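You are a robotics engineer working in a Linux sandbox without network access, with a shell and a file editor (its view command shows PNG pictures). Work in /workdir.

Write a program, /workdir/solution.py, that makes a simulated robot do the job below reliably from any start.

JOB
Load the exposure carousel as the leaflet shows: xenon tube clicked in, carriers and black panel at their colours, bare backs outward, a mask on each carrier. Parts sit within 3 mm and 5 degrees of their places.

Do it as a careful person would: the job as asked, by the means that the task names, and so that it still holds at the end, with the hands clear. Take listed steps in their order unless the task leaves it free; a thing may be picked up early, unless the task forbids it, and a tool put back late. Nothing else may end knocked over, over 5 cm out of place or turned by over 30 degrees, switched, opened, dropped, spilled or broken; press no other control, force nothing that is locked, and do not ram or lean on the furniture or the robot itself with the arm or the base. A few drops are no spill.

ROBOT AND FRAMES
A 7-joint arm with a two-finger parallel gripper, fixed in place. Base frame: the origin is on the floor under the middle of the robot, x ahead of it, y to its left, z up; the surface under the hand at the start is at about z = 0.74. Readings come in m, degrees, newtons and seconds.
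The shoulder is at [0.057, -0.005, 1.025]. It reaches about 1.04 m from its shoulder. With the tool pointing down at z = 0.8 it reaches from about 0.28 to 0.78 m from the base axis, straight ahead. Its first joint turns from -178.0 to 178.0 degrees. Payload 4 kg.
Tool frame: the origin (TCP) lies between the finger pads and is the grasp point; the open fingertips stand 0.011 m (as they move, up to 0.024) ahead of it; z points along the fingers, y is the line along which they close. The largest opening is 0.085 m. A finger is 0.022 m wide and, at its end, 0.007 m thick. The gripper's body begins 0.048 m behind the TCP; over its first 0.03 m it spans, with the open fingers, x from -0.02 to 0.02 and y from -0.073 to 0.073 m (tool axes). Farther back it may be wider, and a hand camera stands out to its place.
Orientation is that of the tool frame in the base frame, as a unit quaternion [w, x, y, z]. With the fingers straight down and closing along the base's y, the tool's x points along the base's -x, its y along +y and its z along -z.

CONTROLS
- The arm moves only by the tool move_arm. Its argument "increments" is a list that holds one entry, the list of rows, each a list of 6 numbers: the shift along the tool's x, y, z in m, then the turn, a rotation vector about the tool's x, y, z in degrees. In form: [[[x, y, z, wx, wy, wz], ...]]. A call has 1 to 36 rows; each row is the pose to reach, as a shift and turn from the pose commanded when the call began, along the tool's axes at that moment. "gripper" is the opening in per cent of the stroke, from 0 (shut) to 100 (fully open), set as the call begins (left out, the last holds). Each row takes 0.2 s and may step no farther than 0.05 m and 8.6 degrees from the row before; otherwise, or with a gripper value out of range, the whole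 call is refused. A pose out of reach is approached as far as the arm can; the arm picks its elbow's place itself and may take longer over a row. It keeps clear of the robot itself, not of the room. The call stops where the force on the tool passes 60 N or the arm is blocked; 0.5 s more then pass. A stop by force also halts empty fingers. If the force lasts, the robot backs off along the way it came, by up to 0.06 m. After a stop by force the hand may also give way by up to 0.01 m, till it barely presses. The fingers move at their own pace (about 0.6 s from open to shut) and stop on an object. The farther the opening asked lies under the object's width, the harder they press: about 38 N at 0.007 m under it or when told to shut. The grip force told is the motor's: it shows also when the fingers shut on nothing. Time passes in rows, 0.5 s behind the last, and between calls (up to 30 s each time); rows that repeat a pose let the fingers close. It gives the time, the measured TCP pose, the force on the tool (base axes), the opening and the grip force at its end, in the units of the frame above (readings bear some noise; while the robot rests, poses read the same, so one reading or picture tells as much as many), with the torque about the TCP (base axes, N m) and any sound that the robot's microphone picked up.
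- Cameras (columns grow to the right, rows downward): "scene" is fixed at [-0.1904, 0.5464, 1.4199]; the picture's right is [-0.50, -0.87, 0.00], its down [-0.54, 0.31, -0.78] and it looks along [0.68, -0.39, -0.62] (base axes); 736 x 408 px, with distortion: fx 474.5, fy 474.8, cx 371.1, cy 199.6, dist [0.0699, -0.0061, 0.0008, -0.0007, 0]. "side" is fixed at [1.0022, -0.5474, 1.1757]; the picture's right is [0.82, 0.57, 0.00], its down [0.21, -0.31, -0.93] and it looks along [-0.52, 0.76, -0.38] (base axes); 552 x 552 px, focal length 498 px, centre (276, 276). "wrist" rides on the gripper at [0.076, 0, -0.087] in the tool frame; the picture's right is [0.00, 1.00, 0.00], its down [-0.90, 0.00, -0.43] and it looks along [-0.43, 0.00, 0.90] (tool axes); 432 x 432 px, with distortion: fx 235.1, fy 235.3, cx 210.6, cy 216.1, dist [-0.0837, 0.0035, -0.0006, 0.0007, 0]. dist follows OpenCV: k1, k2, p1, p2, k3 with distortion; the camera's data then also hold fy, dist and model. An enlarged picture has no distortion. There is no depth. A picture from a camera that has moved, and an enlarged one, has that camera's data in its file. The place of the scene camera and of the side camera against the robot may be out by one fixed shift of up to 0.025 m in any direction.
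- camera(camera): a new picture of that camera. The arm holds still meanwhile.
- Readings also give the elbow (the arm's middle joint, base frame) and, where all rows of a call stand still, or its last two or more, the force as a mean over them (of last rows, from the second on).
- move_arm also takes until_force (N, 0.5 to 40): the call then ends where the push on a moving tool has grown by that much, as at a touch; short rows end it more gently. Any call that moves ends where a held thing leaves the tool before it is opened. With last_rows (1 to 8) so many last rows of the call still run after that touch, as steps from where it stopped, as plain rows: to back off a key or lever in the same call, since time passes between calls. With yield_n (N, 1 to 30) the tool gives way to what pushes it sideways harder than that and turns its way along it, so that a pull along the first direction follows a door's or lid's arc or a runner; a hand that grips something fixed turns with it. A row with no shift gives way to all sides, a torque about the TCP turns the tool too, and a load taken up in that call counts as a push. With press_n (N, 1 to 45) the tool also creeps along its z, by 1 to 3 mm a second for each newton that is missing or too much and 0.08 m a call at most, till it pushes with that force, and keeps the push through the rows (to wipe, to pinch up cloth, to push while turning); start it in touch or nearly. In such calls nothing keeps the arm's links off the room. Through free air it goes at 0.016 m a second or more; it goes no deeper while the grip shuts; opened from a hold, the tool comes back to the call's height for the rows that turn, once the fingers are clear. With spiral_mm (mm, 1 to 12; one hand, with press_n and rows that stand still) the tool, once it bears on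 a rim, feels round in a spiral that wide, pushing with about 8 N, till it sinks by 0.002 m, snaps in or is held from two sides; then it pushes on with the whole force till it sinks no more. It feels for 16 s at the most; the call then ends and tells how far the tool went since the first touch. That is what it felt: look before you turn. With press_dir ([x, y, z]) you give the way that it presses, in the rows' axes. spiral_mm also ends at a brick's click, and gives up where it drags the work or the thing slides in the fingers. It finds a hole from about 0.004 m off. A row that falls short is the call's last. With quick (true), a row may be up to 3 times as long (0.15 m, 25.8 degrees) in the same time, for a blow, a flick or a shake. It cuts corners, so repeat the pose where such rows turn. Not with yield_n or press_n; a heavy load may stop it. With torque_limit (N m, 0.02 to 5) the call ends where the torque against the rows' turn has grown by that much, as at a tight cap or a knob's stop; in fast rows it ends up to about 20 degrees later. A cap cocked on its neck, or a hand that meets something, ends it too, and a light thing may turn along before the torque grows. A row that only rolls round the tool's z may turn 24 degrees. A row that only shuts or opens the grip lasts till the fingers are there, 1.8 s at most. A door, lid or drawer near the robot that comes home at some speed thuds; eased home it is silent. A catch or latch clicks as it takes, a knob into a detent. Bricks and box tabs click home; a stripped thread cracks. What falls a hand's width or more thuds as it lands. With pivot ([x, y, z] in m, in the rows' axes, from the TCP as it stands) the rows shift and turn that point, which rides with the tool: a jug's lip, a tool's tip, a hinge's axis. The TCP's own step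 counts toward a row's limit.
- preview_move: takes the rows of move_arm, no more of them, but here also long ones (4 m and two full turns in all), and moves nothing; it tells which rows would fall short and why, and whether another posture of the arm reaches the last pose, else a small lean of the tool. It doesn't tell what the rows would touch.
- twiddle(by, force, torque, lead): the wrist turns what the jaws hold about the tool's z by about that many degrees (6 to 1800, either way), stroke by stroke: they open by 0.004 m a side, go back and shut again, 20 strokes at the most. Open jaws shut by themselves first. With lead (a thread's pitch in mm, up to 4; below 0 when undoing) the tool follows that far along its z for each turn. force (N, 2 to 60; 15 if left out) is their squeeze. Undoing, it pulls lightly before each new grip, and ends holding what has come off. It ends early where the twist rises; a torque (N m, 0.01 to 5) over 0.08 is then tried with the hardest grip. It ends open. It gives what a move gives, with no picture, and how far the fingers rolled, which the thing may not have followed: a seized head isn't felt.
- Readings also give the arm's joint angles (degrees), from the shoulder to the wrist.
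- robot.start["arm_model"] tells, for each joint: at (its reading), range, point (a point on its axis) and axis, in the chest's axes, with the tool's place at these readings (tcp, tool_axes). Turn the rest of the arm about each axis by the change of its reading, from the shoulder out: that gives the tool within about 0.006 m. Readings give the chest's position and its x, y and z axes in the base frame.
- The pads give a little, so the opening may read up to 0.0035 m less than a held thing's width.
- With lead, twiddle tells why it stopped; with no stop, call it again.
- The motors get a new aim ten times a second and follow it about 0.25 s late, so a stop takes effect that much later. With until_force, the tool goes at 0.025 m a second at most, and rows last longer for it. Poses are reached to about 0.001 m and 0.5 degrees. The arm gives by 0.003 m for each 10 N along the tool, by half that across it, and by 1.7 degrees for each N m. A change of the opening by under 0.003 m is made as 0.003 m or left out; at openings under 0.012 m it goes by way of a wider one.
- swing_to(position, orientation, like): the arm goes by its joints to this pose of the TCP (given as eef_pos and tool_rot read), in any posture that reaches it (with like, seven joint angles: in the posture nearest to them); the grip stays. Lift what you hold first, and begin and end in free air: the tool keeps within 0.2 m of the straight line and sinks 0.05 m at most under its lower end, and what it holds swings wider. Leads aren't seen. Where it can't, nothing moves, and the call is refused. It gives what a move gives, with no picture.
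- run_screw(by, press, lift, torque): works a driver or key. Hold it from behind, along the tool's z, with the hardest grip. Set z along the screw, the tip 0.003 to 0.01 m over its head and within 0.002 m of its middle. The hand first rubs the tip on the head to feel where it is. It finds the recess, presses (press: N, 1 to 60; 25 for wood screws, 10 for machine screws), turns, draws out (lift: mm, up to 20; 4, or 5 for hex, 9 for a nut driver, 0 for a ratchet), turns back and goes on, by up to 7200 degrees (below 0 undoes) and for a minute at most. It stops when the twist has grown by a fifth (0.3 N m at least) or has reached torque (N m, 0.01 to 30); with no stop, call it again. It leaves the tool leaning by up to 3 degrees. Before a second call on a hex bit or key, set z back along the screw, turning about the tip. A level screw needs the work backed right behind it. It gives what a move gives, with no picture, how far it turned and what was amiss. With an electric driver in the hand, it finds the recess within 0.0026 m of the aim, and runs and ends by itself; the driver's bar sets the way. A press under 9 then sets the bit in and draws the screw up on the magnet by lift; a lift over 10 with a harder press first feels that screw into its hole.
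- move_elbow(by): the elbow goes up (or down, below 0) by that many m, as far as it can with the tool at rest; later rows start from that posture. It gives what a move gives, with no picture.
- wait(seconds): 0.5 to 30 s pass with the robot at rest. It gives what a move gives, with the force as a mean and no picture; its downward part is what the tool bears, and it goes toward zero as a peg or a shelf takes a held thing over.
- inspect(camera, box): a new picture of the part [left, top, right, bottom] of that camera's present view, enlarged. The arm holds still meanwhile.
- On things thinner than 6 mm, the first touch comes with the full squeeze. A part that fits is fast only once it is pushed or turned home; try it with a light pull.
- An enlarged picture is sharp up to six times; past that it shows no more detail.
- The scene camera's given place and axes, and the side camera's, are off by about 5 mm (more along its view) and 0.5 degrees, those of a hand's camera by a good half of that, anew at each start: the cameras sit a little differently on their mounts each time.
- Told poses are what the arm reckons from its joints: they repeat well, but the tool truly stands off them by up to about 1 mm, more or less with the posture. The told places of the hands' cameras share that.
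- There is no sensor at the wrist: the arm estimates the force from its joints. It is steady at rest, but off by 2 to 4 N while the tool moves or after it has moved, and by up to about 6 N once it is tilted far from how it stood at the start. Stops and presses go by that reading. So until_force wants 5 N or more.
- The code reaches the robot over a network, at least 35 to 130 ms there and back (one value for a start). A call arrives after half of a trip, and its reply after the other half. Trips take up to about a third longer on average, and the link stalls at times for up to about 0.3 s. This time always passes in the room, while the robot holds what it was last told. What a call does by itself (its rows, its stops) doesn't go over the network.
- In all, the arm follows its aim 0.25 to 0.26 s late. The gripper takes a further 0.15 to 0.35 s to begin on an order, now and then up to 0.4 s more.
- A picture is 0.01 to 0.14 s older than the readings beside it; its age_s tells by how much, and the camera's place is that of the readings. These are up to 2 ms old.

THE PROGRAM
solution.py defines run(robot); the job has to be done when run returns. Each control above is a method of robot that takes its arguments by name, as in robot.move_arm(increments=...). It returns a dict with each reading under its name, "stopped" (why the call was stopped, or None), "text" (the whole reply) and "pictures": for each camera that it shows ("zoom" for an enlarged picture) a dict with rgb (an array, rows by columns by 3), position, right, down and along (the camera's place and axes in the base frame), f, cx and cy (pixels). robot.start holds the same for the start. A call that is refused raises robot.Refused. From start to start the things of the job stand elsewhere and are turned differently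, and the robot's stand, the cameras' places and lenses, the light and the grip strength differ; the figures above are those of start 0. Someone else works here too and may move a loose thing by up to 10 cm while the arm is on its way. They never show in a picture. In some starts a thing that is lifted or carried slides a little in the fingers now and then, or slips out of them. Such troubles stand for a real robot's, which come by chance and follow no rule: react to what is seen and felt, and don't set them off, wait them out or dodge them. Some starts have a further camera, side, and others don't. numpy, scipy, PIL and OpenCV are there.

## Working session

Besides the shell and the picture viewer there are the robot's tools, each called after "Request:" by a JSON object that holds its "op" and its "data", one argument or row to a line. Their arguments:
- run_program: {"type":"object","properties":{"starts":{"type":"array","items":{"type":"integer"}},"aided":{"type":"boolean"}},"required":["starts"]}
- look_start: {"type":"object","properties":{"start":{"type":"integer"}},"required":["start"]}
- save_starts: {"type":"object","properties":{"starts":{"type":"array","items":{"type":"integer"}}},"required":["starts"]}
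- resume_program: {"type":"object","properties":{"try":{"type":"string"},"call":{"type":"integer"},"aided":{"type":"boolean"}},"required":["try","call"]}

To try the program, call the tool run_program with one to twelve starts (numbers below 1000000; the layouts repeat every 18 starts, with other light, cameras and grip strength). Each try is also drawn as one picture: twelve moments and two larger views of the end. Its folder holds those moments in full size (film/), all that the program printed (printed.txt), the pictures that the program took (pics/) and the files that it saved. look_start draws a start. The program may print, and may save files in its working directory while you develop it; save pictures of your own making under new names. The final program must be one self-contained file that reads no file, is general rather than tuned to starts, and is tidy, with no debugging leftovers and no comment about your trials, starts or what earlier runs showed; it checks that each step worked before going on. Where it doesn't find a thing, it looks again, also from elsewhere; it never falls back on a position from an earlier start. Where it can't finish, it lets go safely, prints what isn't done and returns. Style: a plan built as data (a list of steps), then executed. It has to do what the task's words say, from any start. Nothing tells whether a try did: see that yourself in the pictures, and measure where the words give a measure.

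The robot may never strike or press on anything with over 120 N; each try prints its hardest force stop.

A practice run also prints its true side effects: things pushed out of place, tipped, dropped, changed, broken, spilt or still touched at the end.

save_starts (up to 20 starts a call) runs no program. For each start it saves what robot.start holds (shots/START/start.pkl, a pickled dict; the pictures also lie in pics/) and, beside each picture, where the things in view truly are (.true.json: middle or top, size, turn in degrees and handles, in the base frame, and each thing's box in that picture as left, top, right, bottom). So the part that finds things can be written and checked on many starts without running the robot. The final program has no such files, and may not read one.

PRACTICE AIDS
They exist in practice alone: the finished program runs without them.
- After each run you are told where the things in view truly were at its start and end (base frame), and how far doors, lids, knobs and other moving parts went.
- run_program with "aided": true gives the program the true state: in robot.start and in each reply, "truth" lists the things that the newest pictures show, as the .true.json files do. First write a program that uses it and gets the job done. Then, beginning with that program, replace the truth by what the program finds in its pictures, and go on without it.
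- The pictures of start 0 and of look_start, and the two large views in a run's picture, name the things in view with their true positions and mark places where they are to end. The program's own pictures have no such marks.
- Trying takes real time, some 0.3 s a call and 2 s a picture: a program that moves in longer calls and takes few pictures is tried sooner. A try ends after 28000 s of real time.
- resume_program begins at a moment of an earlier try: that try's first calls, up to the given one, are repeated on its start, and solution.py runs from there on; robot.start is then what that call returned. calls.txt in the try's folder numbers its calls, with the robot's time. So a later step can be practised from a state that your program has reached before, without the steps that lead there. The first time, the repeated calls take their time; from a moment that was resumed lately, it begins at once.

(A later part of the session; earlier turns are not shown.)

```bash
cd /workdir; cat src/c_eye.py src/d_parts.py
```

```text
# ---------------------------------------------------------------- seeing

class View:
    """An enlarged picture of the hand camera, with the things known to hide parts of it."""

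    def __init__(self, picture, mount, hand):
        self.rgb = np.asarray(picture["rgb"])
        self.image = cv2.GaussianBlur(self.rgb.astype(np.float32), (0, 0), 0.8)
        axes = np.array([picture["right"], picture["down"], picture["along"]]).T
        self.told = pose(Rotation.from_matrix(axes).as_matrix(), picture["position"])
        self.focal, self.centre = picture["f"], np.array([picture["cx"], picture["cy"]])
        self.hand, self.blockers = hand, [hand]
        self.set_mount(mount)

    def set_mount(self, mount):
        self.camera = self.told @ mount
        self.eye = self.camera[:3, 3]

    def depth(self, points):
        return (points - self.eye) @ self.camera[:3, 2]

    def project(self, points):
        local = (np.asarray(points) - self.eye) @ self.camera[:3, :3]
        return local[..., :2] / np.maximum(local[..., 2:], 1e-3) * self.focal + self.centre

    def on_level(self, pixels, z):
        flat = (np.asarray(pixels, float) - self.centre) / self.focal
        rays = np.concatenate([flat, np.ones_like(flat[..., :1])], axis=-1) @ self.camera[:3, :3].T
        return self.eye + rays * (z - self.eye[2]) / np.minimum(rays[..., 2:], -1e-3)

    def shows(self, points, border=3):
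        pixels = self.project(points)
        seen = ((pixels > border) & (pixels < np.array(self.rgb.shape[1::-1]) - 1 - border)).all(axis=-1)
        for frame, boxes in self.blockers:
            seen &= ~hidden_by(frame, boxes, self.eye, points)
        return seen

    def uncovered(self):
        """Which pixels the hand leaves free."""
        rows, columns = self.rgb.shape[:2]
        pixels = np.stack(np.meshgrid(np.arange(2, columns, 4), np.arange(2, rows, 4)), axis=-1)
        seen = ~hidden_by(*self.hand, self.eye, self.on_level(pixels.reshape(-1, 2), TABLE_Z)).reshape(pixels.shape[:2])
        return cv2.resize(cv2.erode(seen.astype(np.uint8), None), (columns, rows), interpolation=cv2.INTER_NEAREST) > 0

    def sample(self, pixels, image=None):
        image = self.image if image is None else image
        where = [pixels[..., 1], pixels[..., 0]]
        if image.ndim == 2:
            return map_coordinates(image, where, order=1, mode="nearest")
        return np.stack([map_coordinates(image[..., k], where, order=1, mode="nearest") for k in range(3)], axis=-1)

    def balanced(self):
        """The picture in units of the bench's own grey."""
        small = self.image[::4, ::4].reshape(-1, 3)
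        plain = small[(np.ptp(small, axis=1) < 0.3 * small.max(axis=1)) & (small.max(axis=1) > 70)]
        return self.image / (np.median(plain, axis=0) if len(plain) > 50 else 170.0)

    @cached_property
    def edge_gaps(self):
        """For eight directions: how many pixels it is to the nearest edge that runs about that way."""
        level = np.log(self.image + 25)
        slopes = np.stack([cv2.Sobel(level, cv2.CV_32F, *order) for order in ((1, 0), (0, 1))])
        dx, dy = np.take_along_axis(slopes, np.hypot(*slopes).argmax(axis=2)[None, ..., None], axis=3)[..., 0]
        faint = max(0.06, 2.2 * np.median(np.hypot(dx, dy)))
        edges = cv2.Canny(*[(2000 * d).astype(np.int16) for d in (dx, dy)], 2000 * faint, 3600 * faint, L2gradient=True) > 0
        runs = np.arctan2(dx, -dy) * 8 / np.pi
        return np.array([cv2.distanceTransform((~edges | (np.abs((runs - k + 4) % 8 - 4) > 0.9)).astype(np.uint8), cv2.DIST_L2, 3)
                         for k in range(8)])

    def across(self, edges):
        """Each edge sample's pixel, its normal in the picture, and the length of a pixel there."""
        pixels = self.project(edges[:, :3])
        tangents = unit(self.project(edges[:, :3] + 1e-4 * edges[:, 3:]) - pixels)
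        return pixels, np.c_[-tangents[:, 1], tangents[:, 0]], self.depth(edges[:, :3]) / self.focal

    def steps(self, pixels, normals, reach, image=None):
        """Brightness steps along the normals: their offsets in pixels and their strengths."""
        offsets = np.arange(-reach - 2, reach + 2.1, 0.7)
        tangents = np.c_[normals[:, 1], -normals[:, 0]]
        spots = (pixels[:, None, None] + normals[:, None, None] * offsets[:, None, None]
                 + tangents[:, None, None] * np.array([-3.0, -1.5, 0.0, 1.5, 3.0])[:, None])
        profile = self.sample(spots, image).mean(axis=2)
        change = profile[:, 2:] - profile[:, :-2]
        slope = np.abs(change) if change.ndim == 2 else np.linalg.norm(change, axis=2) / np.sqrt(3)
        before, here, after = slope[:, :-2], slope[:, 1:-1], slope[:, 2:]
        exact = offsets[2:-2] + 0.35 * np.clip((before - after) / (before - 2 * here + after - 1e-9), -1, 1)
        return exact, np.where((here >= before) & (here > after), here, 0.0)


class EdgeMatch:
    """Edge samples of a model in some views, the steps found near them, and how they move with the pose."""

    def __init__(self, views, outline, frame, freedom, reach):
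        slopes, offsets, weights = [np.zeros((0, len(freedom)))], [np.zeros((0, 12))], [np.zeros((0, 12))]
        for view in views:
            local = outline(carry(inverse(frame), view.eye))
            local = local[view.shows(carry(frame, local[:, :3]))]
            if not len(local):
                continue
            pixels, normals, size = view.across(carry_edges(frame, local))
            moved = [view.project(carry(frame @ twist(0.01 * way), local[:, :3])) for way in freedom]
            slope = np.stack([np.sum((m - pixels) * normals, axis=1) * size * 100 for m in moved], axis=1)
            where, strength = view.steps(pixels, normals, max(4.0, reach / np.median(size)))
            best = np.argsort(-strength, axis=1)[:, :12]
            strength = np.take_along_axis(strength, best, axis=1)
            slopes.append(slope)
            offsets.append(np.take_along_axis(where, best, axis=1) * size[:, None])
            weights.append(strength ** 2 / (strength ** 2 + 3.5 ** 2) * (0.75 + 0.25 * strength / (strength + 15)))
        self.slopes, self.offsets, self.weights = np.vstack(slopes), np.vstack(offsets), np.vstack(weights)

    def likeliest(self, changes, blur):
        """Of many changes of the pose, the one that puts most samples on a step."""
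        ladder = np.arange(-0.03, 0.03, blur / 2)
        table = (self.weights[..., None] * np.exp(-0.5 * ((self.offsets[..., None] - ladder) / blur) ** 2)).max(axis=1)
        rungs = np.clip(np.rint((changes @ self.slopes.T + 0.03) / (blur / 2)).astype(int), 0, len(ladder) - 1)
        return changes[np.argmax(table[np.arange(len(table)), rungs].sum(axis=1))]

    def nearest(self, change, blur):
        misses = self.offsets - (self.slopes @ change)[:, None]
        weights = self.weights * np.exp(-0.5 * (misses / blur) ** 2)
        rows, best = np.arange(len(misses)), weights.argmax(axis=1)
        return misses[rows, best], weights[rows, best]


def fit_edges(views, outline, frame, search, slack=()):
    """Fit a model's edges to the views.

    search and slack are twists in the model's frame: the first are searched through to their full
    size, the second only give a little. Returns the pose and the share of the edges that were found.
    """
    search = np.array(search, float).reshape(-1, 6)
    freedom = np.vstack([search, np.array(slack, float).reshape(-1, 6)])
    extent = np.abs(EdgeMatch(views, outline, frame, search, 0.0).slopes)
    if len(extent) < 12:
        return frame, 0.0
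    extent = np.percentile(extent, 95, axis=0)
    for share in (1.0, 0.25):
        counts = np.clip(np.ceil(share * extent / 0.0004), 1, 13).astype(int)
        changes = np.array(list(product(*[np.linspace(-share, share, 2 * n + 1) for n in counts])))
        match = EdgeMatch(views, outline, frame, search, min(0.025, share * extent.sum() + 0.001))
        if len(match.slopes) < 12:
            return frame, 0.0
        blur = max(0.0003, 0.7 * (share * extent / counts).max())
        frame = frame @ twist(match.likeliest(changes, blur) @ search)
    stiffness = np.r_[np.full(len(search), 0.0001), np.full(len(freedom) - len(search), 0.0006)] ** 2
    match, change = EdgeMatch(views, outline, frame, freedom, 0.002), np.zeros(len(freedom))
    for blur in (0.0004, 0.0004, 0.0003, 0.0003, 0.0002, 0.0002, 0.0002):
        misses, weights = match.nearest(change, blur)
        weighted = match.slopes.T * weights
        change += np.linalg.solve(weighted @ match.slopes + np.diag(stiffness), weighted @ misses - stiffness * change)
    return frame @ twist(change @ freedom), float(match.nearest(change, 0.0003)[1].sum() / max(12, len(match.slopes)))


def ways(x=0.0, y=0.0, z=0.0, roll=0.0, pitch=0.0, yaw=0.0, about=np.eye(4)):
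    """Twists of the given sizes, along and round the axes of the frame about."""
    twists = np.diag([x, y, z, *np.radians([roll, pitch, yaw])])
    shifts, turns = twists[:, :3] @ about[:3, :3].T, twists[:, 3:] @ about[:3, :3].T
    return np.c_[shifts + np.cross(about[:3, 3], turns), turns][twists.any(axis=1)]


def tint(colours):
    """Colours as points of the hue circle, as far out as they are saturated."""
    r, g, b = np.moveaxis(colours, -1, 0)
    return (r - (g + b) / 2 + 1j * np.sqrt(0.75) * (g - b)) / (colours.max(axis=-1) + 0.15)


def unlikeness(colours):
    """How far each balanced colour is from each of COLOURS."""
    tints = tint(colours)[..., None]
    off = np.abs(np.angle(tints * np.exp(-1j * np.radians(list(HUES.values())))))
    coloured = np.minimum(off / np.radians(45), 1.5) + np.clip(1 - np.abs(tints) / 0.2, 0, 1)
    black = np.clip(np.abs(tints) / 0.2 - 0.4, 0, 1.5) + np.clip(colours.mean(axis=-1, keepdims=True) * 2 - 1.1, 0, 1)
    return np.concatenate([coloured, black], axis=-1)


def name_colours(colours):
    """Give each of seven colours a name of its own; also tells the worst mismatch."""
    costs = unlikeness(np.array(colours))
    rows, columns = linear_sum_assignment(costs)
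    return [COLOURS[c] for c in columns], costs[rows, columns].max()


def colour_at(views, points):
    """The median balanced colour of the points in the views that show them, or None."""
    found = [view.sample(view.project(points[view.shows(points)]), view.balanced()) for view in views]
    found = np.vstack(found)
    return np.median(found, axis=0) if len(found) else None


def slot_frame(index):
    """Where a carrier stands in the carousel's frame, its back outward."""
    return turn("z", index * 360 / 7) @ shift(y=SLOT_RADIUS)


def label_points(index):
    return carry(turn("z", index * 360 / 7), [(x, y, 0) for x in (-0.009, 0, 0.009) for y in (0.096, 0.099)])


def label_edges():
    corners = [(-LABEL_HALF, LABEL_IN + 0.006, 0), (-LABEL_HALF, LABEL_OUT, 0),
               (LABEL_HALF, LABEL_OUT, 0), (LABEL_HALF, LABEL_IN + 0.006, 0)]
    return np.vstack([segment(*corners[i:i + 2], count) for i, count in enumerate((4, 8, 4))])


def carousel_outline(eye):
    mouth = [rectangle(SLOT_HALF[0] - inset, SLOT_HALF[1] - inset, SLOT_TOP, 6, 3) for inset in (0, 0.0025)]
    one = np.vstack([label_edges(), carry_edges(shift(y=SLOT_RADIUS), np.vstack(mouth))])
    return np.vstack([carry_edges(turn("z", i * 360 / 7), one) for i in range(7)]
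                     + [circle(SOCKET_RADIUS, SOCKET_TOP - 0.0005, 24)])


def spot_carousel(views, level):
    """The carousel's rough pose from its ring of coloured labels, or None."""
    radius, best, best_cost = 0.098, None, 0.75
    for view in views:
        tints = tint(view.balanced())
        count, _, stats, middles = cv2.connectedComponentsWithStats((np.abs(tints) > 0.16).astype(np.uint8))
        spots = view.on_level(middles, level)
        areas = stats[:, 4] * (view.depth(spots) / view.focal) ** 2
        spots = spots[(areas > 8e-5) & (areas < 1.2e-3)]
        flat = spots[:, 0] + 1j * spots[:, 1]
        for (a, b), sense in product(combinations(flat, 2), (1, -1)):
            if not 0.072 < abs(a - b) < 0.098:
                continue
            corner = np.exp(sense * 2j * np.pi * np.arange(7) / 7)
            centre = (a * corner[1] - b) / (corner[1] - 1)
            gaps = np.abs(centre + (a - centre) * corner[:, None] - flat)
            hit = gaps.min(axis=1) < 0.02
            if hit.sum() < 4:
                continue
            (centre, spoke), *_ = np.linalg.lstsq(np.c_[np.ones(7), corner][hit], flat[gaps.argmin(axis=1)][hit], rcond=None)
            frame = standing((centre.real, centre.imag, level), np.degrees(np.angle(spoke)) - 90)
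            labels = [carry(frame, label_points(i)) for i in range(7)]
            if abs(abs(spoke) - radius) > 0.008 or not view.shows(np.vstack(labels)).all():
                continue
            cost = np.sort(unlikeness(np.array([colour_at([view], p) for p in labels])).min(axis=0))[-2]
            if cost - 0.05 * hit.sum() < best_cost:
                best, best_cost = frame, cost - 0.05 * hit.sum()
    return best


def calibrate(views, carousel):
    """Fit the carousel's place on the bench and the camera's error on its mount to the labels."""
    edges = np.vstack([carry_edges(turn("z", i * 360 / 7), label_edges()) for i in range(7)])
    darkness = [view.image.min(axis=2) for view in views]
    values = np.zeros(9)
    loose = np.array([0.02, 0.02, 0.1, 0.003, 0.003, 0.006, 0.006, 0.006, 0.006])

    def arrange(values):
        for view in views:
            view.set_mount(twist(values[3:]))
        return carousel @ twist(np.r_[values[:2], 0, 0, 0, values[2]])

    def misses(values, found):
        points = carry(arrange(values), edges[:, :3])
        return np.concatenate([np.sum((view.project(points[ok]) - pixels) * normals, axis=1) * size / 0.0003
                               for view, (ok, pixels, normals, size) in zip(views, found)] + [3 * values / loose])

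    for reach in (0.009, 0.006, 0.004, 0.002, 0.0015):
        placed, found = carry_edges(arrange(values), edges), []
        for view, image in zip(views, darkness):
            pixels, normals, size = view.across(placed)
            where, strength = view.steps(pixels, normals, reach / np.median(size), image)
            ahead = normals[:, None] * 1.5
            spots = pixels[:, None] + normals[:, None] * where[..., None]
            strength *= view.sample(spots - ahead, image) > view.sample(spots + ahead, image)
            best = np.arange(len(pixels)), strength.argmax(axis=1)
            ok = view.shows(placed[:, :3]) & (strength[best] > 12)
            found.append((ok, spots[best][ok], normals[ok], size[ok]))
        values = least_squares(misses, values, args=(found,), loss="cauchy", x_scale=loose).x
    agreed = np.sum(np.abs(misses(values, found)[:-len(values)]) < 2.5) / (len(edges) * len(views))
    return arrange(values), twist(values[3:]), agreed
# ---------------------------------------------------------------- the parts

def tube_outline(eye):
    return np.vstack([circle(0.0075, 0.112, 28), flanks(eye, 0.008, 0.095, 0.110, 6), flanks(eye, 0.008, 0.001, 0.024, 5),
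                      *[near_half(circle(0.0079, z, 20), eye) for z in (0.0, 0.025, 0.094)]])


def cylinder_outline(eye):
    return np.vstack([circle(0.027, 0.125, 48), circle(0.024, 0.125, 48), flanks(eye, 0.027, 0.0, 0.120, 16),
                      near_half(circle(0.027, 0.0, 48), eye)])


def cover_dots():
    return [0.015 * heading(45 * i)[:2] for i in range(8)]


def cover_outline(eye):
    return np.vstack([circle(0.0274, 0.020, 48)] + [circle(0.003, 0.020, 8, dot) for dot in cover_dots()])


def top_outline(eye):
    """The rim of a carrier's top. An end that is seen from right above blends with what is under it, and is left out."""
    sides = [segment((-0.019, y, 0.12), (0.019, y, 0.12), 14) for y in (-0.0038, 0.0038)]
    return np.vstack(sides + [segment((x, -0.002, 0.12), (x, 0.002, 0.12), 8) for x in (-0.0213, 0.0213) if abs(eye[0] - x) > 0.012])


def carrier_outline(eye):
    head = box_edges(eye, 0.022, 0.0038, 0.12 - HEAD, 0.118, 0.003)
    body = box_edges(eye, 0.0225, 0.004, 0.0, 0.12 - HEAD, 0.004)
    upright = np.abs(body[:, 5]) > 0.5
    return np.vstack([top_outline(eye), head[head[:, 2] < 0.1179], body[upright][::2], body[~upright & (body[:, 2] < 0.05)]])


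def mask_outline(eye):
    edges = [box_edges(eye, 0.0251, 0.0066, 0.0, 0.038, 0.003)]
    edges += [rectangle(0.0241, 0.0056, z, 12, 4) for z, facing in ((0.038, eye[2] > 0.038), (0.0, eye[2] < 0)) if facing]
    return np.vstack(edges)


def stencil(samples, first, second, sign):
    """Rows of an edge sample, the normals of two faces, and 1 within a part, -1 just round it or 0 on its edge.

    A row counts in those views that see just one of its two faces.
    """
    return np.c_[samples, np.tile([*first, *second, sign], (len(samples), 1))]


def prism_stencil(half, corners, low, high, signs=(1, 0, -1), floor=True):
    rows = []
    normals = [heading(360 * i / corners) for i in range(corners + 1)]
    for sign in signs:
        size, bottom, top = np.array([*half, 0]) - sign * 0.002, low + sign * 0.002, high - sign * 0.002
        feet = [(a + b) / (1 + a @ b) * size for a, b in zip(normals, normals[1:])]
        for i, foot in enumerate(feet):
            uprights = segment(foot + bottom * UP, foot + top * UP, 2 + int((high - low) / 0.02))
            rows.append(stencil(uprights, normals[i], normals[i + 1], sign))
            across = segment(feet[i - 1], foot, 1 + int(length(foot - feet[i - 1]) / 0.011), 0.2)
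            for z, face in ((top, UP), (bottom, -UP))[:1 + floor]:
                rows.append(stencil(carry_edges(shift(z=z), across), normals[i], face, sign))
    return np.vstack(rows)


def face_stencil(samples, normal, sign):
    return stencil(samples, normal, (0, 0, 0), sign)


def fabric_border(y, inset):
    half, low, high = FABRIC
    border = rectangle(half - inset, (high - low) / 2 - inset, 0, 3, 5)
    return carry_edges(shift(y=y, z=(low + high) / 2) @ turn("x", 90), border)


def tube_stencil():
    return np.vstack([prism_stencil((0.0077, 0.0077), 8, 0, 0.025), prism_stencil((0.0077, 0.0077), 8, 0.094, 0.112, [0]),
                      *[stencil(segment(0.007 * heading(a + 22.5) + 0.03 * UP, 0.007 * heading(a + 22.5) + 0.09 * UP, 4),
                                heading(a), heading(a + 45), 0) for a in range(0, 360, 45)]])


def cover_stencil():
    blanks = np.vstack([circle(0.007, 0.02, 8), circle(0.015, 0.02, 16)[1::2], circle(0.0225, 0.02, 8)])
    return np.vstack([face_stencil(circle(0.015, 0.02, 8), UP, 1), face_stencil(blanks, UP, -1),
                      prism_stencil((0.0265, 0.0265), 12, COVER_PLUG, 0.02, [0]), face_stencil(circle(0.0217, 0, 24), -UP, 0)])


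def carrier_stencil():
    half, front, back = (0.0225, 0.004), (0, -1, 0), (0, 1, 0)
    return np.vstack([HEAD_STENCIL, prism_stencil(half, 4, 0, 0.120 - HEAD, [0]), face_stencil(fabric_border(0.004, 0.004), back, -1),
                      *[face_stencil(fabric_border(-0.004, 0.0024 * sign), front, sign) for sign in (1, 0, -1)]])


def mask_stencil():
    half, rows = np.array([0.0251, 0.0066, 0.019]), [prism_stencil((0.0251, 0.0066), 4, 0, 0.038, (1, -1))]
    for axis, sense in product(range(3), (1, -1)):
        order = np.roll([0, 1, 2], 2 - axis)
        border = rectangle(*half[order[:2]], sense * half[axis], *(1 + half[order[:2]] // 0.007).astype(int))
        rows.append(face_stencil(carry_edges(pose(np.eye(3)[:, order], (0, 0, 0.019)), border), sense * np.eye(3)[axis], 0))
    return np.vstack(rows)


HEAD_STENCIL = prism_stencil((0.0225, 0.004), 4, 0.120 - HEAD, 0.120, floor=False)


@dataclass(eq=False)
class Kind:
    """The shape of a part, how it is recognised and how it may be held."""
    half: tuple
    height: float
    outline: object
    stencil: np.ndarray
    spots: tuple            # the heights on its axis where it catches the eye
    sure: float             # the score from which a find counts as certain
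    holds: tuple            # the heights on its axis where it may be gripped; the first while it stands
    sides: dict             # bearings of the camera, in the part's frame, for a grip, and their costs
    rests: tuple = (0, 90)  # the tilts in which it is looked for all over the bench
    round: bool = False
    reversible: bool = False

    def __post_init__(self):
        self.shell = round_shell(self.half[0], self.height) if self.round else box_shell(*self.half, self.height)
        self.box = np.array([[(-self.half[0], -self.half[1], 0), (*self.half, self.height)]])
        self.pivot = self.spots[0] * UP
        self.flips = [np.eye(4), shift(z=self.height) @ turn("x", 180)][:1 + self.reversible]

    def pinches(self, upright):
        """Where the fingers may close on it: a frame with its y across the pads, the width there, and a cost."""
        for spot, side in product(self.holds[:1] if upright else self.holds, self.sides):
            yield (standing(spot * UP, side), 2 * self.half[0 if self.round or side % 180 else 1],
                   self.sides[side] + 4 * (spot != self.holds[0]))
        if not upright and self.height < 0.07:
            for side in (90, 270):
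                yield shift(z=self.height / 2) @ turn("y", 90) @ turn("z", side), self.height, 8

    def rolled_level(self, frame):
        """A round part's pose spun about its own axis until its x axis is level."""
        return frame @ turn("z", bearing(frame[2]) + 90) if self.round and abs(frame[2, 2]) < 0.9 else frame

    def contour(self, eye):
        """The edges that show from eye, whichever way the part lies."""
        rows = self.stencil[self.stencil[:, 12] == 0]
        facing = [np.sum((eye - rows[:, :3]) * normals, axis=1) > 0 for normals in (rows[:, 6:9], rows[:, 9:12])]
        return rows[facing[0] != facing[1], :6]


ALL_ROUND = dict.fromkeys(range(0, 360, 30), 0)
TUBE = Kind((0.008, 0.008), 0.112, tube_outline, tube_stencil(), (0.0125, 0.103), 0.56,
            (0.104, 0.012), ALL_ROUND, round=True)
CYLINDER = Kind((0.027, 0.027), 0.125, cylinder_outline, prism_stencil((0.0265, 0.0265), 12, 0, 0.125), (0.0625, 0.025),
                0.58, (0.109, 0.0625), ALL_ROUND, round=True, reversible=True)
COVER = Kind((0.028, 0.028), 0.020, cover_outline, cover_stencil(), (0.020,), 0.72,
             (0.020, 0.013), ALL_ROUND, (0, 180), round=True)
CARRIER = Kind((0.0225, 0.004), 0.120, carrier_outline, carrier_stencil(), (0.113, 0.097, 0.078, 0.060, 0.040), 0.59,
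               (0.102, 0.080, 0.060, 0.035, 0.014), {90: 0, 270: 2, 0: 16, 180: 16}, (90,))
MASK = Kind((0.0251, 0.0066), 0.038, mask_outline, mask_stencil(), (0.019,), 0.64,
            (0.028, 0.019), {0: 0, 180: 0, 90: 2, 270: 2}, reversible=True)
KINDS = {"tube": TUBE, "cylinder": CYLINDER, "cover": COVER, "mask": MASK, **dict.fromkeys(COLOURS, CARRIER)}
PAD = 0.010                     # from the spot that is gripped to the fingertips


@dataclass(eq=False)
class Part:
    name: str
    frame: np.ndarray = None    # None while its place is not known
    last: np.ndarray = None     # where it was when it got lost
    step: object = None         # the step that it has fulfilled

    @property
    def kind(self):
        return KINDS[self.name]

    def middle(self):
        return carry(self.frame, (0, 0, self.kind.height / 2))

    def shell(self):
        return carry(self.frame, self.kind.shell)

    def upright(self):
        return self.frame[2, 2] > 0.995

    def approach(self, tool, opening, height):
        """The tool's pose drawn up, in the plane of the pads, until the hand is that high over the part."""
        way = UP - tool[2, 1] * tool[:3, 1]
        return shift(*way * (self.shell()[:, 2].max() + height - lowest(tool, opening)) / way[2]) @ tool

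    def lose(self, spot):
        self.frame, self.last, self.step = None, np.array([*spot[:2], TABLE_Z]), None


def grip_frame(pads, width, tilt):
    """The tool's pose for a pinch."""
    return pads @ pointing_down(0, tilt) @ shift(z=PAD - fingertip(width))
```

```bash
cd /workdir; cat src/e_find.py
```

```text
# ---------------------------------------------------------------- finding

def ramp(values, zero, one):
    return np.clip((values - zero) / (one - zero), 0, 1)


def surround(bright, size):
    """The brightness with all dark spots under that many pixels filled in."""
    return cv2.morphologyEx(bright, cv2.MORPH_CLOSE, np.ones((int(size) | 1,) * 2, np.uint8)) + 0.01


def cue(view, name):
    """How much each pixel looks like the named part: 0 to 1, or NaN where the hand is in the way."""
    colours = view.balanced()
    r, g, b = np.moveaxis(colours + 0.02, -1, 0)
    bright, grey = colours.max(axis=2), ramp(np.abs(tint(colours)), 0.24, 0.14)
    scale = view.focal / (view.eye[2] - TABLE_Z)
    if name in ("mask", "black"):
        likeness = ramp(bright / np.minimum(surround(bright, 0.075 * scale), 1), 0.75, 0.5) * grey
        if name == "mask":
            likeness = np.maximum(likeness, ramp(b / r, 1.05, 1.11) * ramp(bright, 1.15, 1.0) * grey)
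    elif name == "cylinder":
        likeness = ramp(1 - r / g, 0.015, 0.055) * ramp(b / g, 1.03, 1.0) * grey
    elif name == "tube":
        ground = cv2.medianBlur(np.clip(100 * bright, 0, 255).astype(np.uint8), int(0.05 * scale) | 1) / 100 + 0.1
        likeness = ramp((bright + 0.1) / ground, 1.05, 1.2) * grey
    elif name == "cover":
        ground = surround(bright, 0.014 * scale)
        likeness = ramp(bright / ground, 0.85, 0.55) * ramp(ground, 0.4, 0.6)
    else:
        likeness = ramp(unlikeness(colours)[..., COLOURS.index(name)], 0.5, 0.25) * ramp(np.abs(tint(colours)), *((0.27, 0.37) if name == "blue" else (0.15, 0.22)))
    return np.pad(np.where(view.uncovered(), likeness, np.nan), 1, constant_values=np.nan).astype(np.float32)


class Terrain:
    """What a loose part can rest on: the floor, a function of the place, and the known things, a cloud of points."""
    CELL = 0.004

    def __init__(self, floor, things):
        self.floor, self.corner = floor, things[:, :2].min(axis=0) - 5 * self.CELL
        self.tops = np.full((np.ptp(things[:, :2], axis=0) / self.CELL).astype(int) + 11, TABLE_Z)
        np.maximum.at(self.tops, self.cells(things), things[:, 2])
        self.tops = maximum_filter(self.tops, 3)

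    def cells(self, points):
        cells = np.clip(np.rint((points[..., :2] - self.corner) / self.CELL), 0, np.array(self.tops.shape) - 1).astype(int)
        return cells[..., 0], cells[..., 1]

    def doubt(self, kind, frames):
        """What speaks against each pose: that the part sinks in, floats, would tip over, or stands on its head."""
        shells = kind.shell[::5] @ frames[:, :3, :3].transpose(0, 2, 1) + frames[:, None, :3, 3]
        sunk = (self.floor(shells, -0.004) - shells[..., 2]).max(axis=1)
        heights = shells[..., 2] - self.tops[self.cells(shells)]
        afloat = np.maximum(0.0, heights.min(axis=1))
        spans = (shells - shells.mean(axis=1, keepdims=True)) @ np.array([heading(angle) for angle in range(0, 360, 30)]).T
        unborne = -np.where((heights < afloat[:, None] + 0.006)[..., None], spans, -1.0).max(axis=1).min(axis=1)
        headlong = ramp(frames[:, 2, 2], -0.4, -0.8) * (kind in (CARRIER, TUBE))
        return (20 * np.maximum(0, sunk - 0.001) + 0.2 * ramp(afloat, 0.003, 0.02) + 0.12 * ramp(unborne, 0.004, 0.016)
                + 0.08 * headlong)


class Evidence:
    """What several views show of one kind of part."""

    def __init__(self, views, name, terrain=None):
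        self.views, self.cues, self.terrain = views, [cue(view, name) for view in views], terrain

    def discount(self, shell):
        for view, likeness in zip(self.views, self.cues):
            weights = np.ones_like(likeness)
            cv2.fillConvexPoly(weights, cv2.convexHull(np.rint(view.project(shell) + 1).astype(np.int32)), 0.35)
            likeness *= weights

    def readings(self, points):
        for view, likeness in zip(self.views, self.cues):
            pixels = np.clip(view.project(points) + 1.5, 0, np.array(likeness.shape[::-1]) - 1).astype(int)
            yield view, likeness[pixels[..., 1], pixels[..., 0]]

    def lay(self, stencil, frames):
        """Lay a stencil at each pose. For each view: the points, which of them count, and the likeness there."""
        points, first, second = stencil[:, :3], stencil[:, 6:9], stencil[:, 9:12]
        placed = points @ frames[:, :3, :3].transpose(0, 2, 1) + frames[:, None, :3, 3]
        for view, values in self.readings(placed):
            eyes = np.einsum("nij,ni->nj", frames[:, :3, :3], view.eye - frames[:, :3, 3])
            counts = (eyes @ first.T > np.sum(points * first, axis=1)) != (eyes @ second.T > np.sum(points * second, axis=1))
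            yield view, placed, counts, values

    def match(self, stencil, frames):
        """For each pose: the likeness within the part's outline less that just round it, over the views."""
        stencil, scores = stencil[stencil[:, 12] != 0], []
        for _, _, counts, values in self.lay(stencil, frames):
            seen = counts & ~np.isnan(values)
            inside, outside = (np.where(seen & side, values, 0).sum(axis=1) / np.maximum((seen & side).sum(axis=1), 1)
                               for side in (stencil[:, 12] > 0, stencil[:, 12] < 0))
            scores.append(np.where(seen.sum(axis=1) > 0.8 * counts.sum(axis=1), inside - outside, np.nan))
        return np.nansum(scores, axis=0) / np.maximum(np.sum(~np.isnan(scores), axis=0), 2)

    def trace(self, stencil, frames, blur):
        """For each pose: the share of the part's outline that has an edge within about blur of it."""
        stencil, found, seen, whole = stencil[stencil[:, 12] == 0], 0.0, 0, 0
        ahead = 1e-3 * stencil[:, 3:6] @ frames[:, :3, :3].transpose(0, 2, 1)
        for view, placed, counts, values in self.lay(stencil, frames):
            rows, columns = np.nonzero(counts & ~np.isnan(values))
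            points = placed[rows, columns]
            pixels = view.project(points)
            runs = np.rint(np.angle(on_plane(view.project(points + ahead[rows, columns]) - pixels)) * 8 / np.pi).astype(int) % 8
            gaps = view.edge_gaps[runs, (pixels[:, 1] + 0.5).astype(int), (pixels[:, 0] + 0.5).astype(int)]
            found += np.bincount(rows, 1 / (1 + (gaps * view.depth(points) / view.focal / blur) ** 2), len(frames))
            seen, whole = seen + np.bincount(rows, minlength=len(frames)), np.maximum(whole, counts.sum(axis=1))
        return found / np.maximum(seen, 2 * whole + 1)

    def fits(self, kind, frames, blur):
        """How well each pose explains the views, by colour and by edges, and is one that the part could rest in."""
        share = 0.5 if kind in (CARRIER, CYLINDER) else 0.25
        return (share * self.match(kind.stencil, frames) + (1 - share) * self.trace(kind.stencil, frames, blur)
                - self.terrain.doubt(kind, frames))

    def blobs(self, centre, radius, levels, count):
        """The points on the levels where the likeness stands out most in all views."""
        ticks, reliefs = np.arange(-radius, radius, 0.003), []
        grid = np.stack(np.meshgrid(centre[0] + ticks, centre[1] + ticks, levels, indexing="ij"), axis=-1)
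        for layer in np.moveaxis(grid, 2, 0):
            values = np.array([values for _, values in self.readings(layer)])
            agreed = np.where(np.sum(~np.isnan(values), axis=0) >= 2, np.nan_to_num(values, nan=1.0).min(axis=0), 0)
            reliefs.append(cv2.GaussianBlur(agreed, (0, 0), 4) - cv2.GaussianBlur(agreed, (0, 0), 10))
        relief = np.stack(reliefs, axis=-1)
        peaks = (relief == maximum_filter(relief, (7, 7, 3))) & (relief > 0.01)
        return grid[peaks][np.argsort(-relief[peaks])[:count]]


def climb(score, frames, pivot, freedom, rounds=14, brood=12):
    """Improve each of many poses by ever smaller random shifts and turns about its pivot."""
    dice = np.random.default_rng(0)
    scores = score(frames)
    for size in np.geomspace(1, 0.12, rounds):
        steps = dice.normal(size=(len(frames) * brood, 6)) * freedom * size
        young = np.repeat(frames, brood, axis=0)
        middles = young[:, :3, :3] @ pivot + young[:, :3, 3]
        young[:, :3, :3] = Rotation.from_rotvec(steps[:, 3:]).as_matrix() @ young[:, :3, :3]
        young[:, :3, 3] = middles + steps[:, :3] - young[:, :3, :3] @ pivot
        tried = score(young).reshape(-1, brood)
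        best = np.arange(len(frames)) * brood + tried.argmax(axis=1)
        better = tried.max(axis=1) > scores
        frames[better], scores[better] = young[best[better]], tried.max(axis=1)[better]
    return frames, scores


def distinct(frames, scores, points, apart):
    """(score, pose) pairs, best first, without those that put the points close to where a better one has them."""
    places, kept = np.array([carry(frame, points).ravel() for frame in frames]), []
    for i in np.argsort(-scores):
        if (np.linalg.norm(places[kept] - places[i], axis=1) > apart).all():
            kept.append(i)
    return [(scores[i], frames[i]) for i in kept]


SLIDE = np.array([0.005, 0.005, 0, 0, 0, 0.3])
TUMBLE = np.array([0.004, 0.004, 0.004, 0.25, 0.25, 0.25])


def seek_standing(evidence, kind, centre, radius, floor):
    """Candidates for a part that stands on the given level."""
    def score(frames):
        return evidence.match(HEAD_STENCIL if kind is CARRIER else kind.stencil, frames)

    spots = evidence.blobs(centre, radius, [floor + kind.pivot[2]], 100)
    if not len(spots):
        return []
    if kind.round:
        ways_to_stand = np.array([standing(offset, yaw) for offset in lattice(0.013, 0.013, 0.003) for yaw in (0, 15, 30)])
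    else:
        ways_to_stand = np.array([turn("z", yaw) @ shift(x) for yaw in range(0, 180, 15) for x in (-0.014, 0, 0.014)])
    frames = np.array([shift(*spot[:2], floor) @ ways_to_stand for spot in spots])
    scores = np.array([score(row) for row in frames])
    best = np.argsort(-scores.max(axis=1))[:20, None]
    frames = frames[best, np.argsort(-scores[best[:, 0]], axis=1)[:, :3]].reshape(-1, 4, 4)
    return distinct(*climb(score, frames, kind.pivot, SLIDE / (1 + kind.round)), kind.pivot, 0.025)


def lookalikes(kind):
    """Changes of a pose that leave much of the part's look as it is: swings about its pivot, and turns end for end."""
    swings = [shift(*kind.pivot) @ turn("x", angle) @ shift(*-kind.pivot) for angle in range(0, 360, 6)]
    swaps = [shift(z=share * kind.height) @ turn("x", 180) for share in np.arange(0.7, 1.31, 0.05)]
    return np.array([change @ turn("z", angle) for change in swings + swaps for angle in (0, 90, 180)])


def refine(evidence, kind, frames):
    """Candidates from rough poses of a part that may lie any way."""
    middle, frames, ends = kind.height / 2 * UP, np.array(frames), kind.box[0] * (0, 1 - kind.round, 1)
    for blur, size, pivot, count in ((0.004, 1.0, kind.pivot, 40), (0.002, 0.6, kind.pivot, 30), (0.0015, 0.25, middle, 20),
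                                     (0.001, 0.08, middle, 20)):
        found = distinct(*climb(lambda f: evidence.fits(kind, f, blur), frames, pivot, TUMBLE * size), ends, 0.006)[:count]
        if size > 0.5:
            others = np.vstack([frame @ lookalikes(kind) for _, frame in found[:6]])
            found += distinct(others, evidence.fits(kind, others, blur), ends, 0.012)[:20]
        frames = np.array([frame for _, frame in found])
    return found


def seek_fallen(evidence, kind, centre, radius):
    """Rough poses of a part that may lie, lean or stand any way."""
    leans = [turn("x", a) @ turn("z", b) for a in (0, 18, 36, 55, 75, 90, 105, 125) for b in ((0,) if kind.round else (0, 90, 180))]
    poses = np.array([turn("z", yaw) @ lean @ shift(z=-spot) for yaw in range(0, 360, 15) for lean in leans for spot in kind.spots])
    seeds, blobs = [], evidence.blobs(centre, radius, TABLE_Z + np.arange(0.007, kind.height + 0.03, 0.012), 50)
    for blob in blobs:
        frames = shift(*blob) @ poses
        seeds += list(frames[np.argsort(-evidence.fits(kind, frames, 0.005))[:max(6, 150 // len(blobs))]])
    spots = np.array([shift(*spot) for spot in lattice(radius, radius, 0.008) + [*centre[:2], TABLE_Z]])
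    for rest in [turn("x", angle) for angle in kind.rests]:
        rest = shift(z=-carry(rest, kind.shell)[:, 2].min()) @ rest
        yaws = [0] if kind.round and abs(rest[2, 2]) > 0.5 else range(0, 180 if kind.reversible else 360, 12)
        frames = np.array([spots @ turn("z", yaw) @ rest for yaw in yaws])
        scores = np.array([evidence.trace(kind.stencil, row, 0.004) for row in frames])
        seeds += list(frames.reshape(-1, 4, 4)[np.argsort(-scores.ravel())[:30]])
    return seeds


def right_way(view, part, frame):
    """Whether the view shows a carrier's head and bare back where the pose has them. Black is told by brightness alone."""
    if part.name == "black":
        patch = carry(shift(y=CARRIER.half[1]) @ turn("x", 90), lattice(0.015, 0.002, 0.004))
        head, back = (colour_at([view], carry(frame, patch + height * UP)) for height in (0.112, 0.088))
        return head is not None and back is not None and head.mean() < min(0.6, 0.7 * back.mean())
    frames = [frame @ flip @ turn("z", yaw) for flip in (np.eye(4), shift(z=CARRIER.height) @ turn("x", 180)) for yaw in (0, 180)]
    scores = Evidence([view], part.name).match(CARRIER.stencil, np.array(frames))
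    return scores[0] > max(0.2, *scores[1:])


def tipped(views, part):
    """The pose of a carrier in a holder as the views show it: leaning to either side, upright, or else as it was."""
    upright = standing(part.frame[:3, 3], bearing(part.frame[:3, 0]))
    leans = np.arange(-8, 9, 2)
    scores = Evidence(views, part.name).match(HEAD_STENCIL, np.array([part.frame] + [upright @ turn("x", lean) for lean in leans]))
    if scores.max() < max(0.45, scores[0] + 0.15):
        return part.frame
    lean = leans[scores[1:].argmax()]
    return upright @ turn("x", np.sign(lean) * LEAN if abs(lean) > 3 else 0)


def fit_rack(carriers):
    """The rack's pose from carriers that stand in it, or None."""
    found, places = on_plane([frame[:3, 3] for frame in carriers]), on_plane(RACK_PLACES)
    best, most = None, 3
    for frame, place, flip in product(carriers, places, (1, -1)):
        spin = flip * on_plane(frame[:3, 0])
        gaps = np.abs(on_plane(frame[:3, 3]) + spin * (places - place) - found[:, None])
        hit = gaps.min(axis=1) < 0.022
        if hit.sum() > most:
            (centre, spin), *_ = np.linalg.lstsq(np.vander(places[gaps.argmin(axis=1)[hit]], 2, True), found[hit], rcond=None)
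            best, most = standing((centre.real, centre.imag, TABLE_Z + PLATE), np.degrees(np.angle(spin))), hit.sum()
    return best
```

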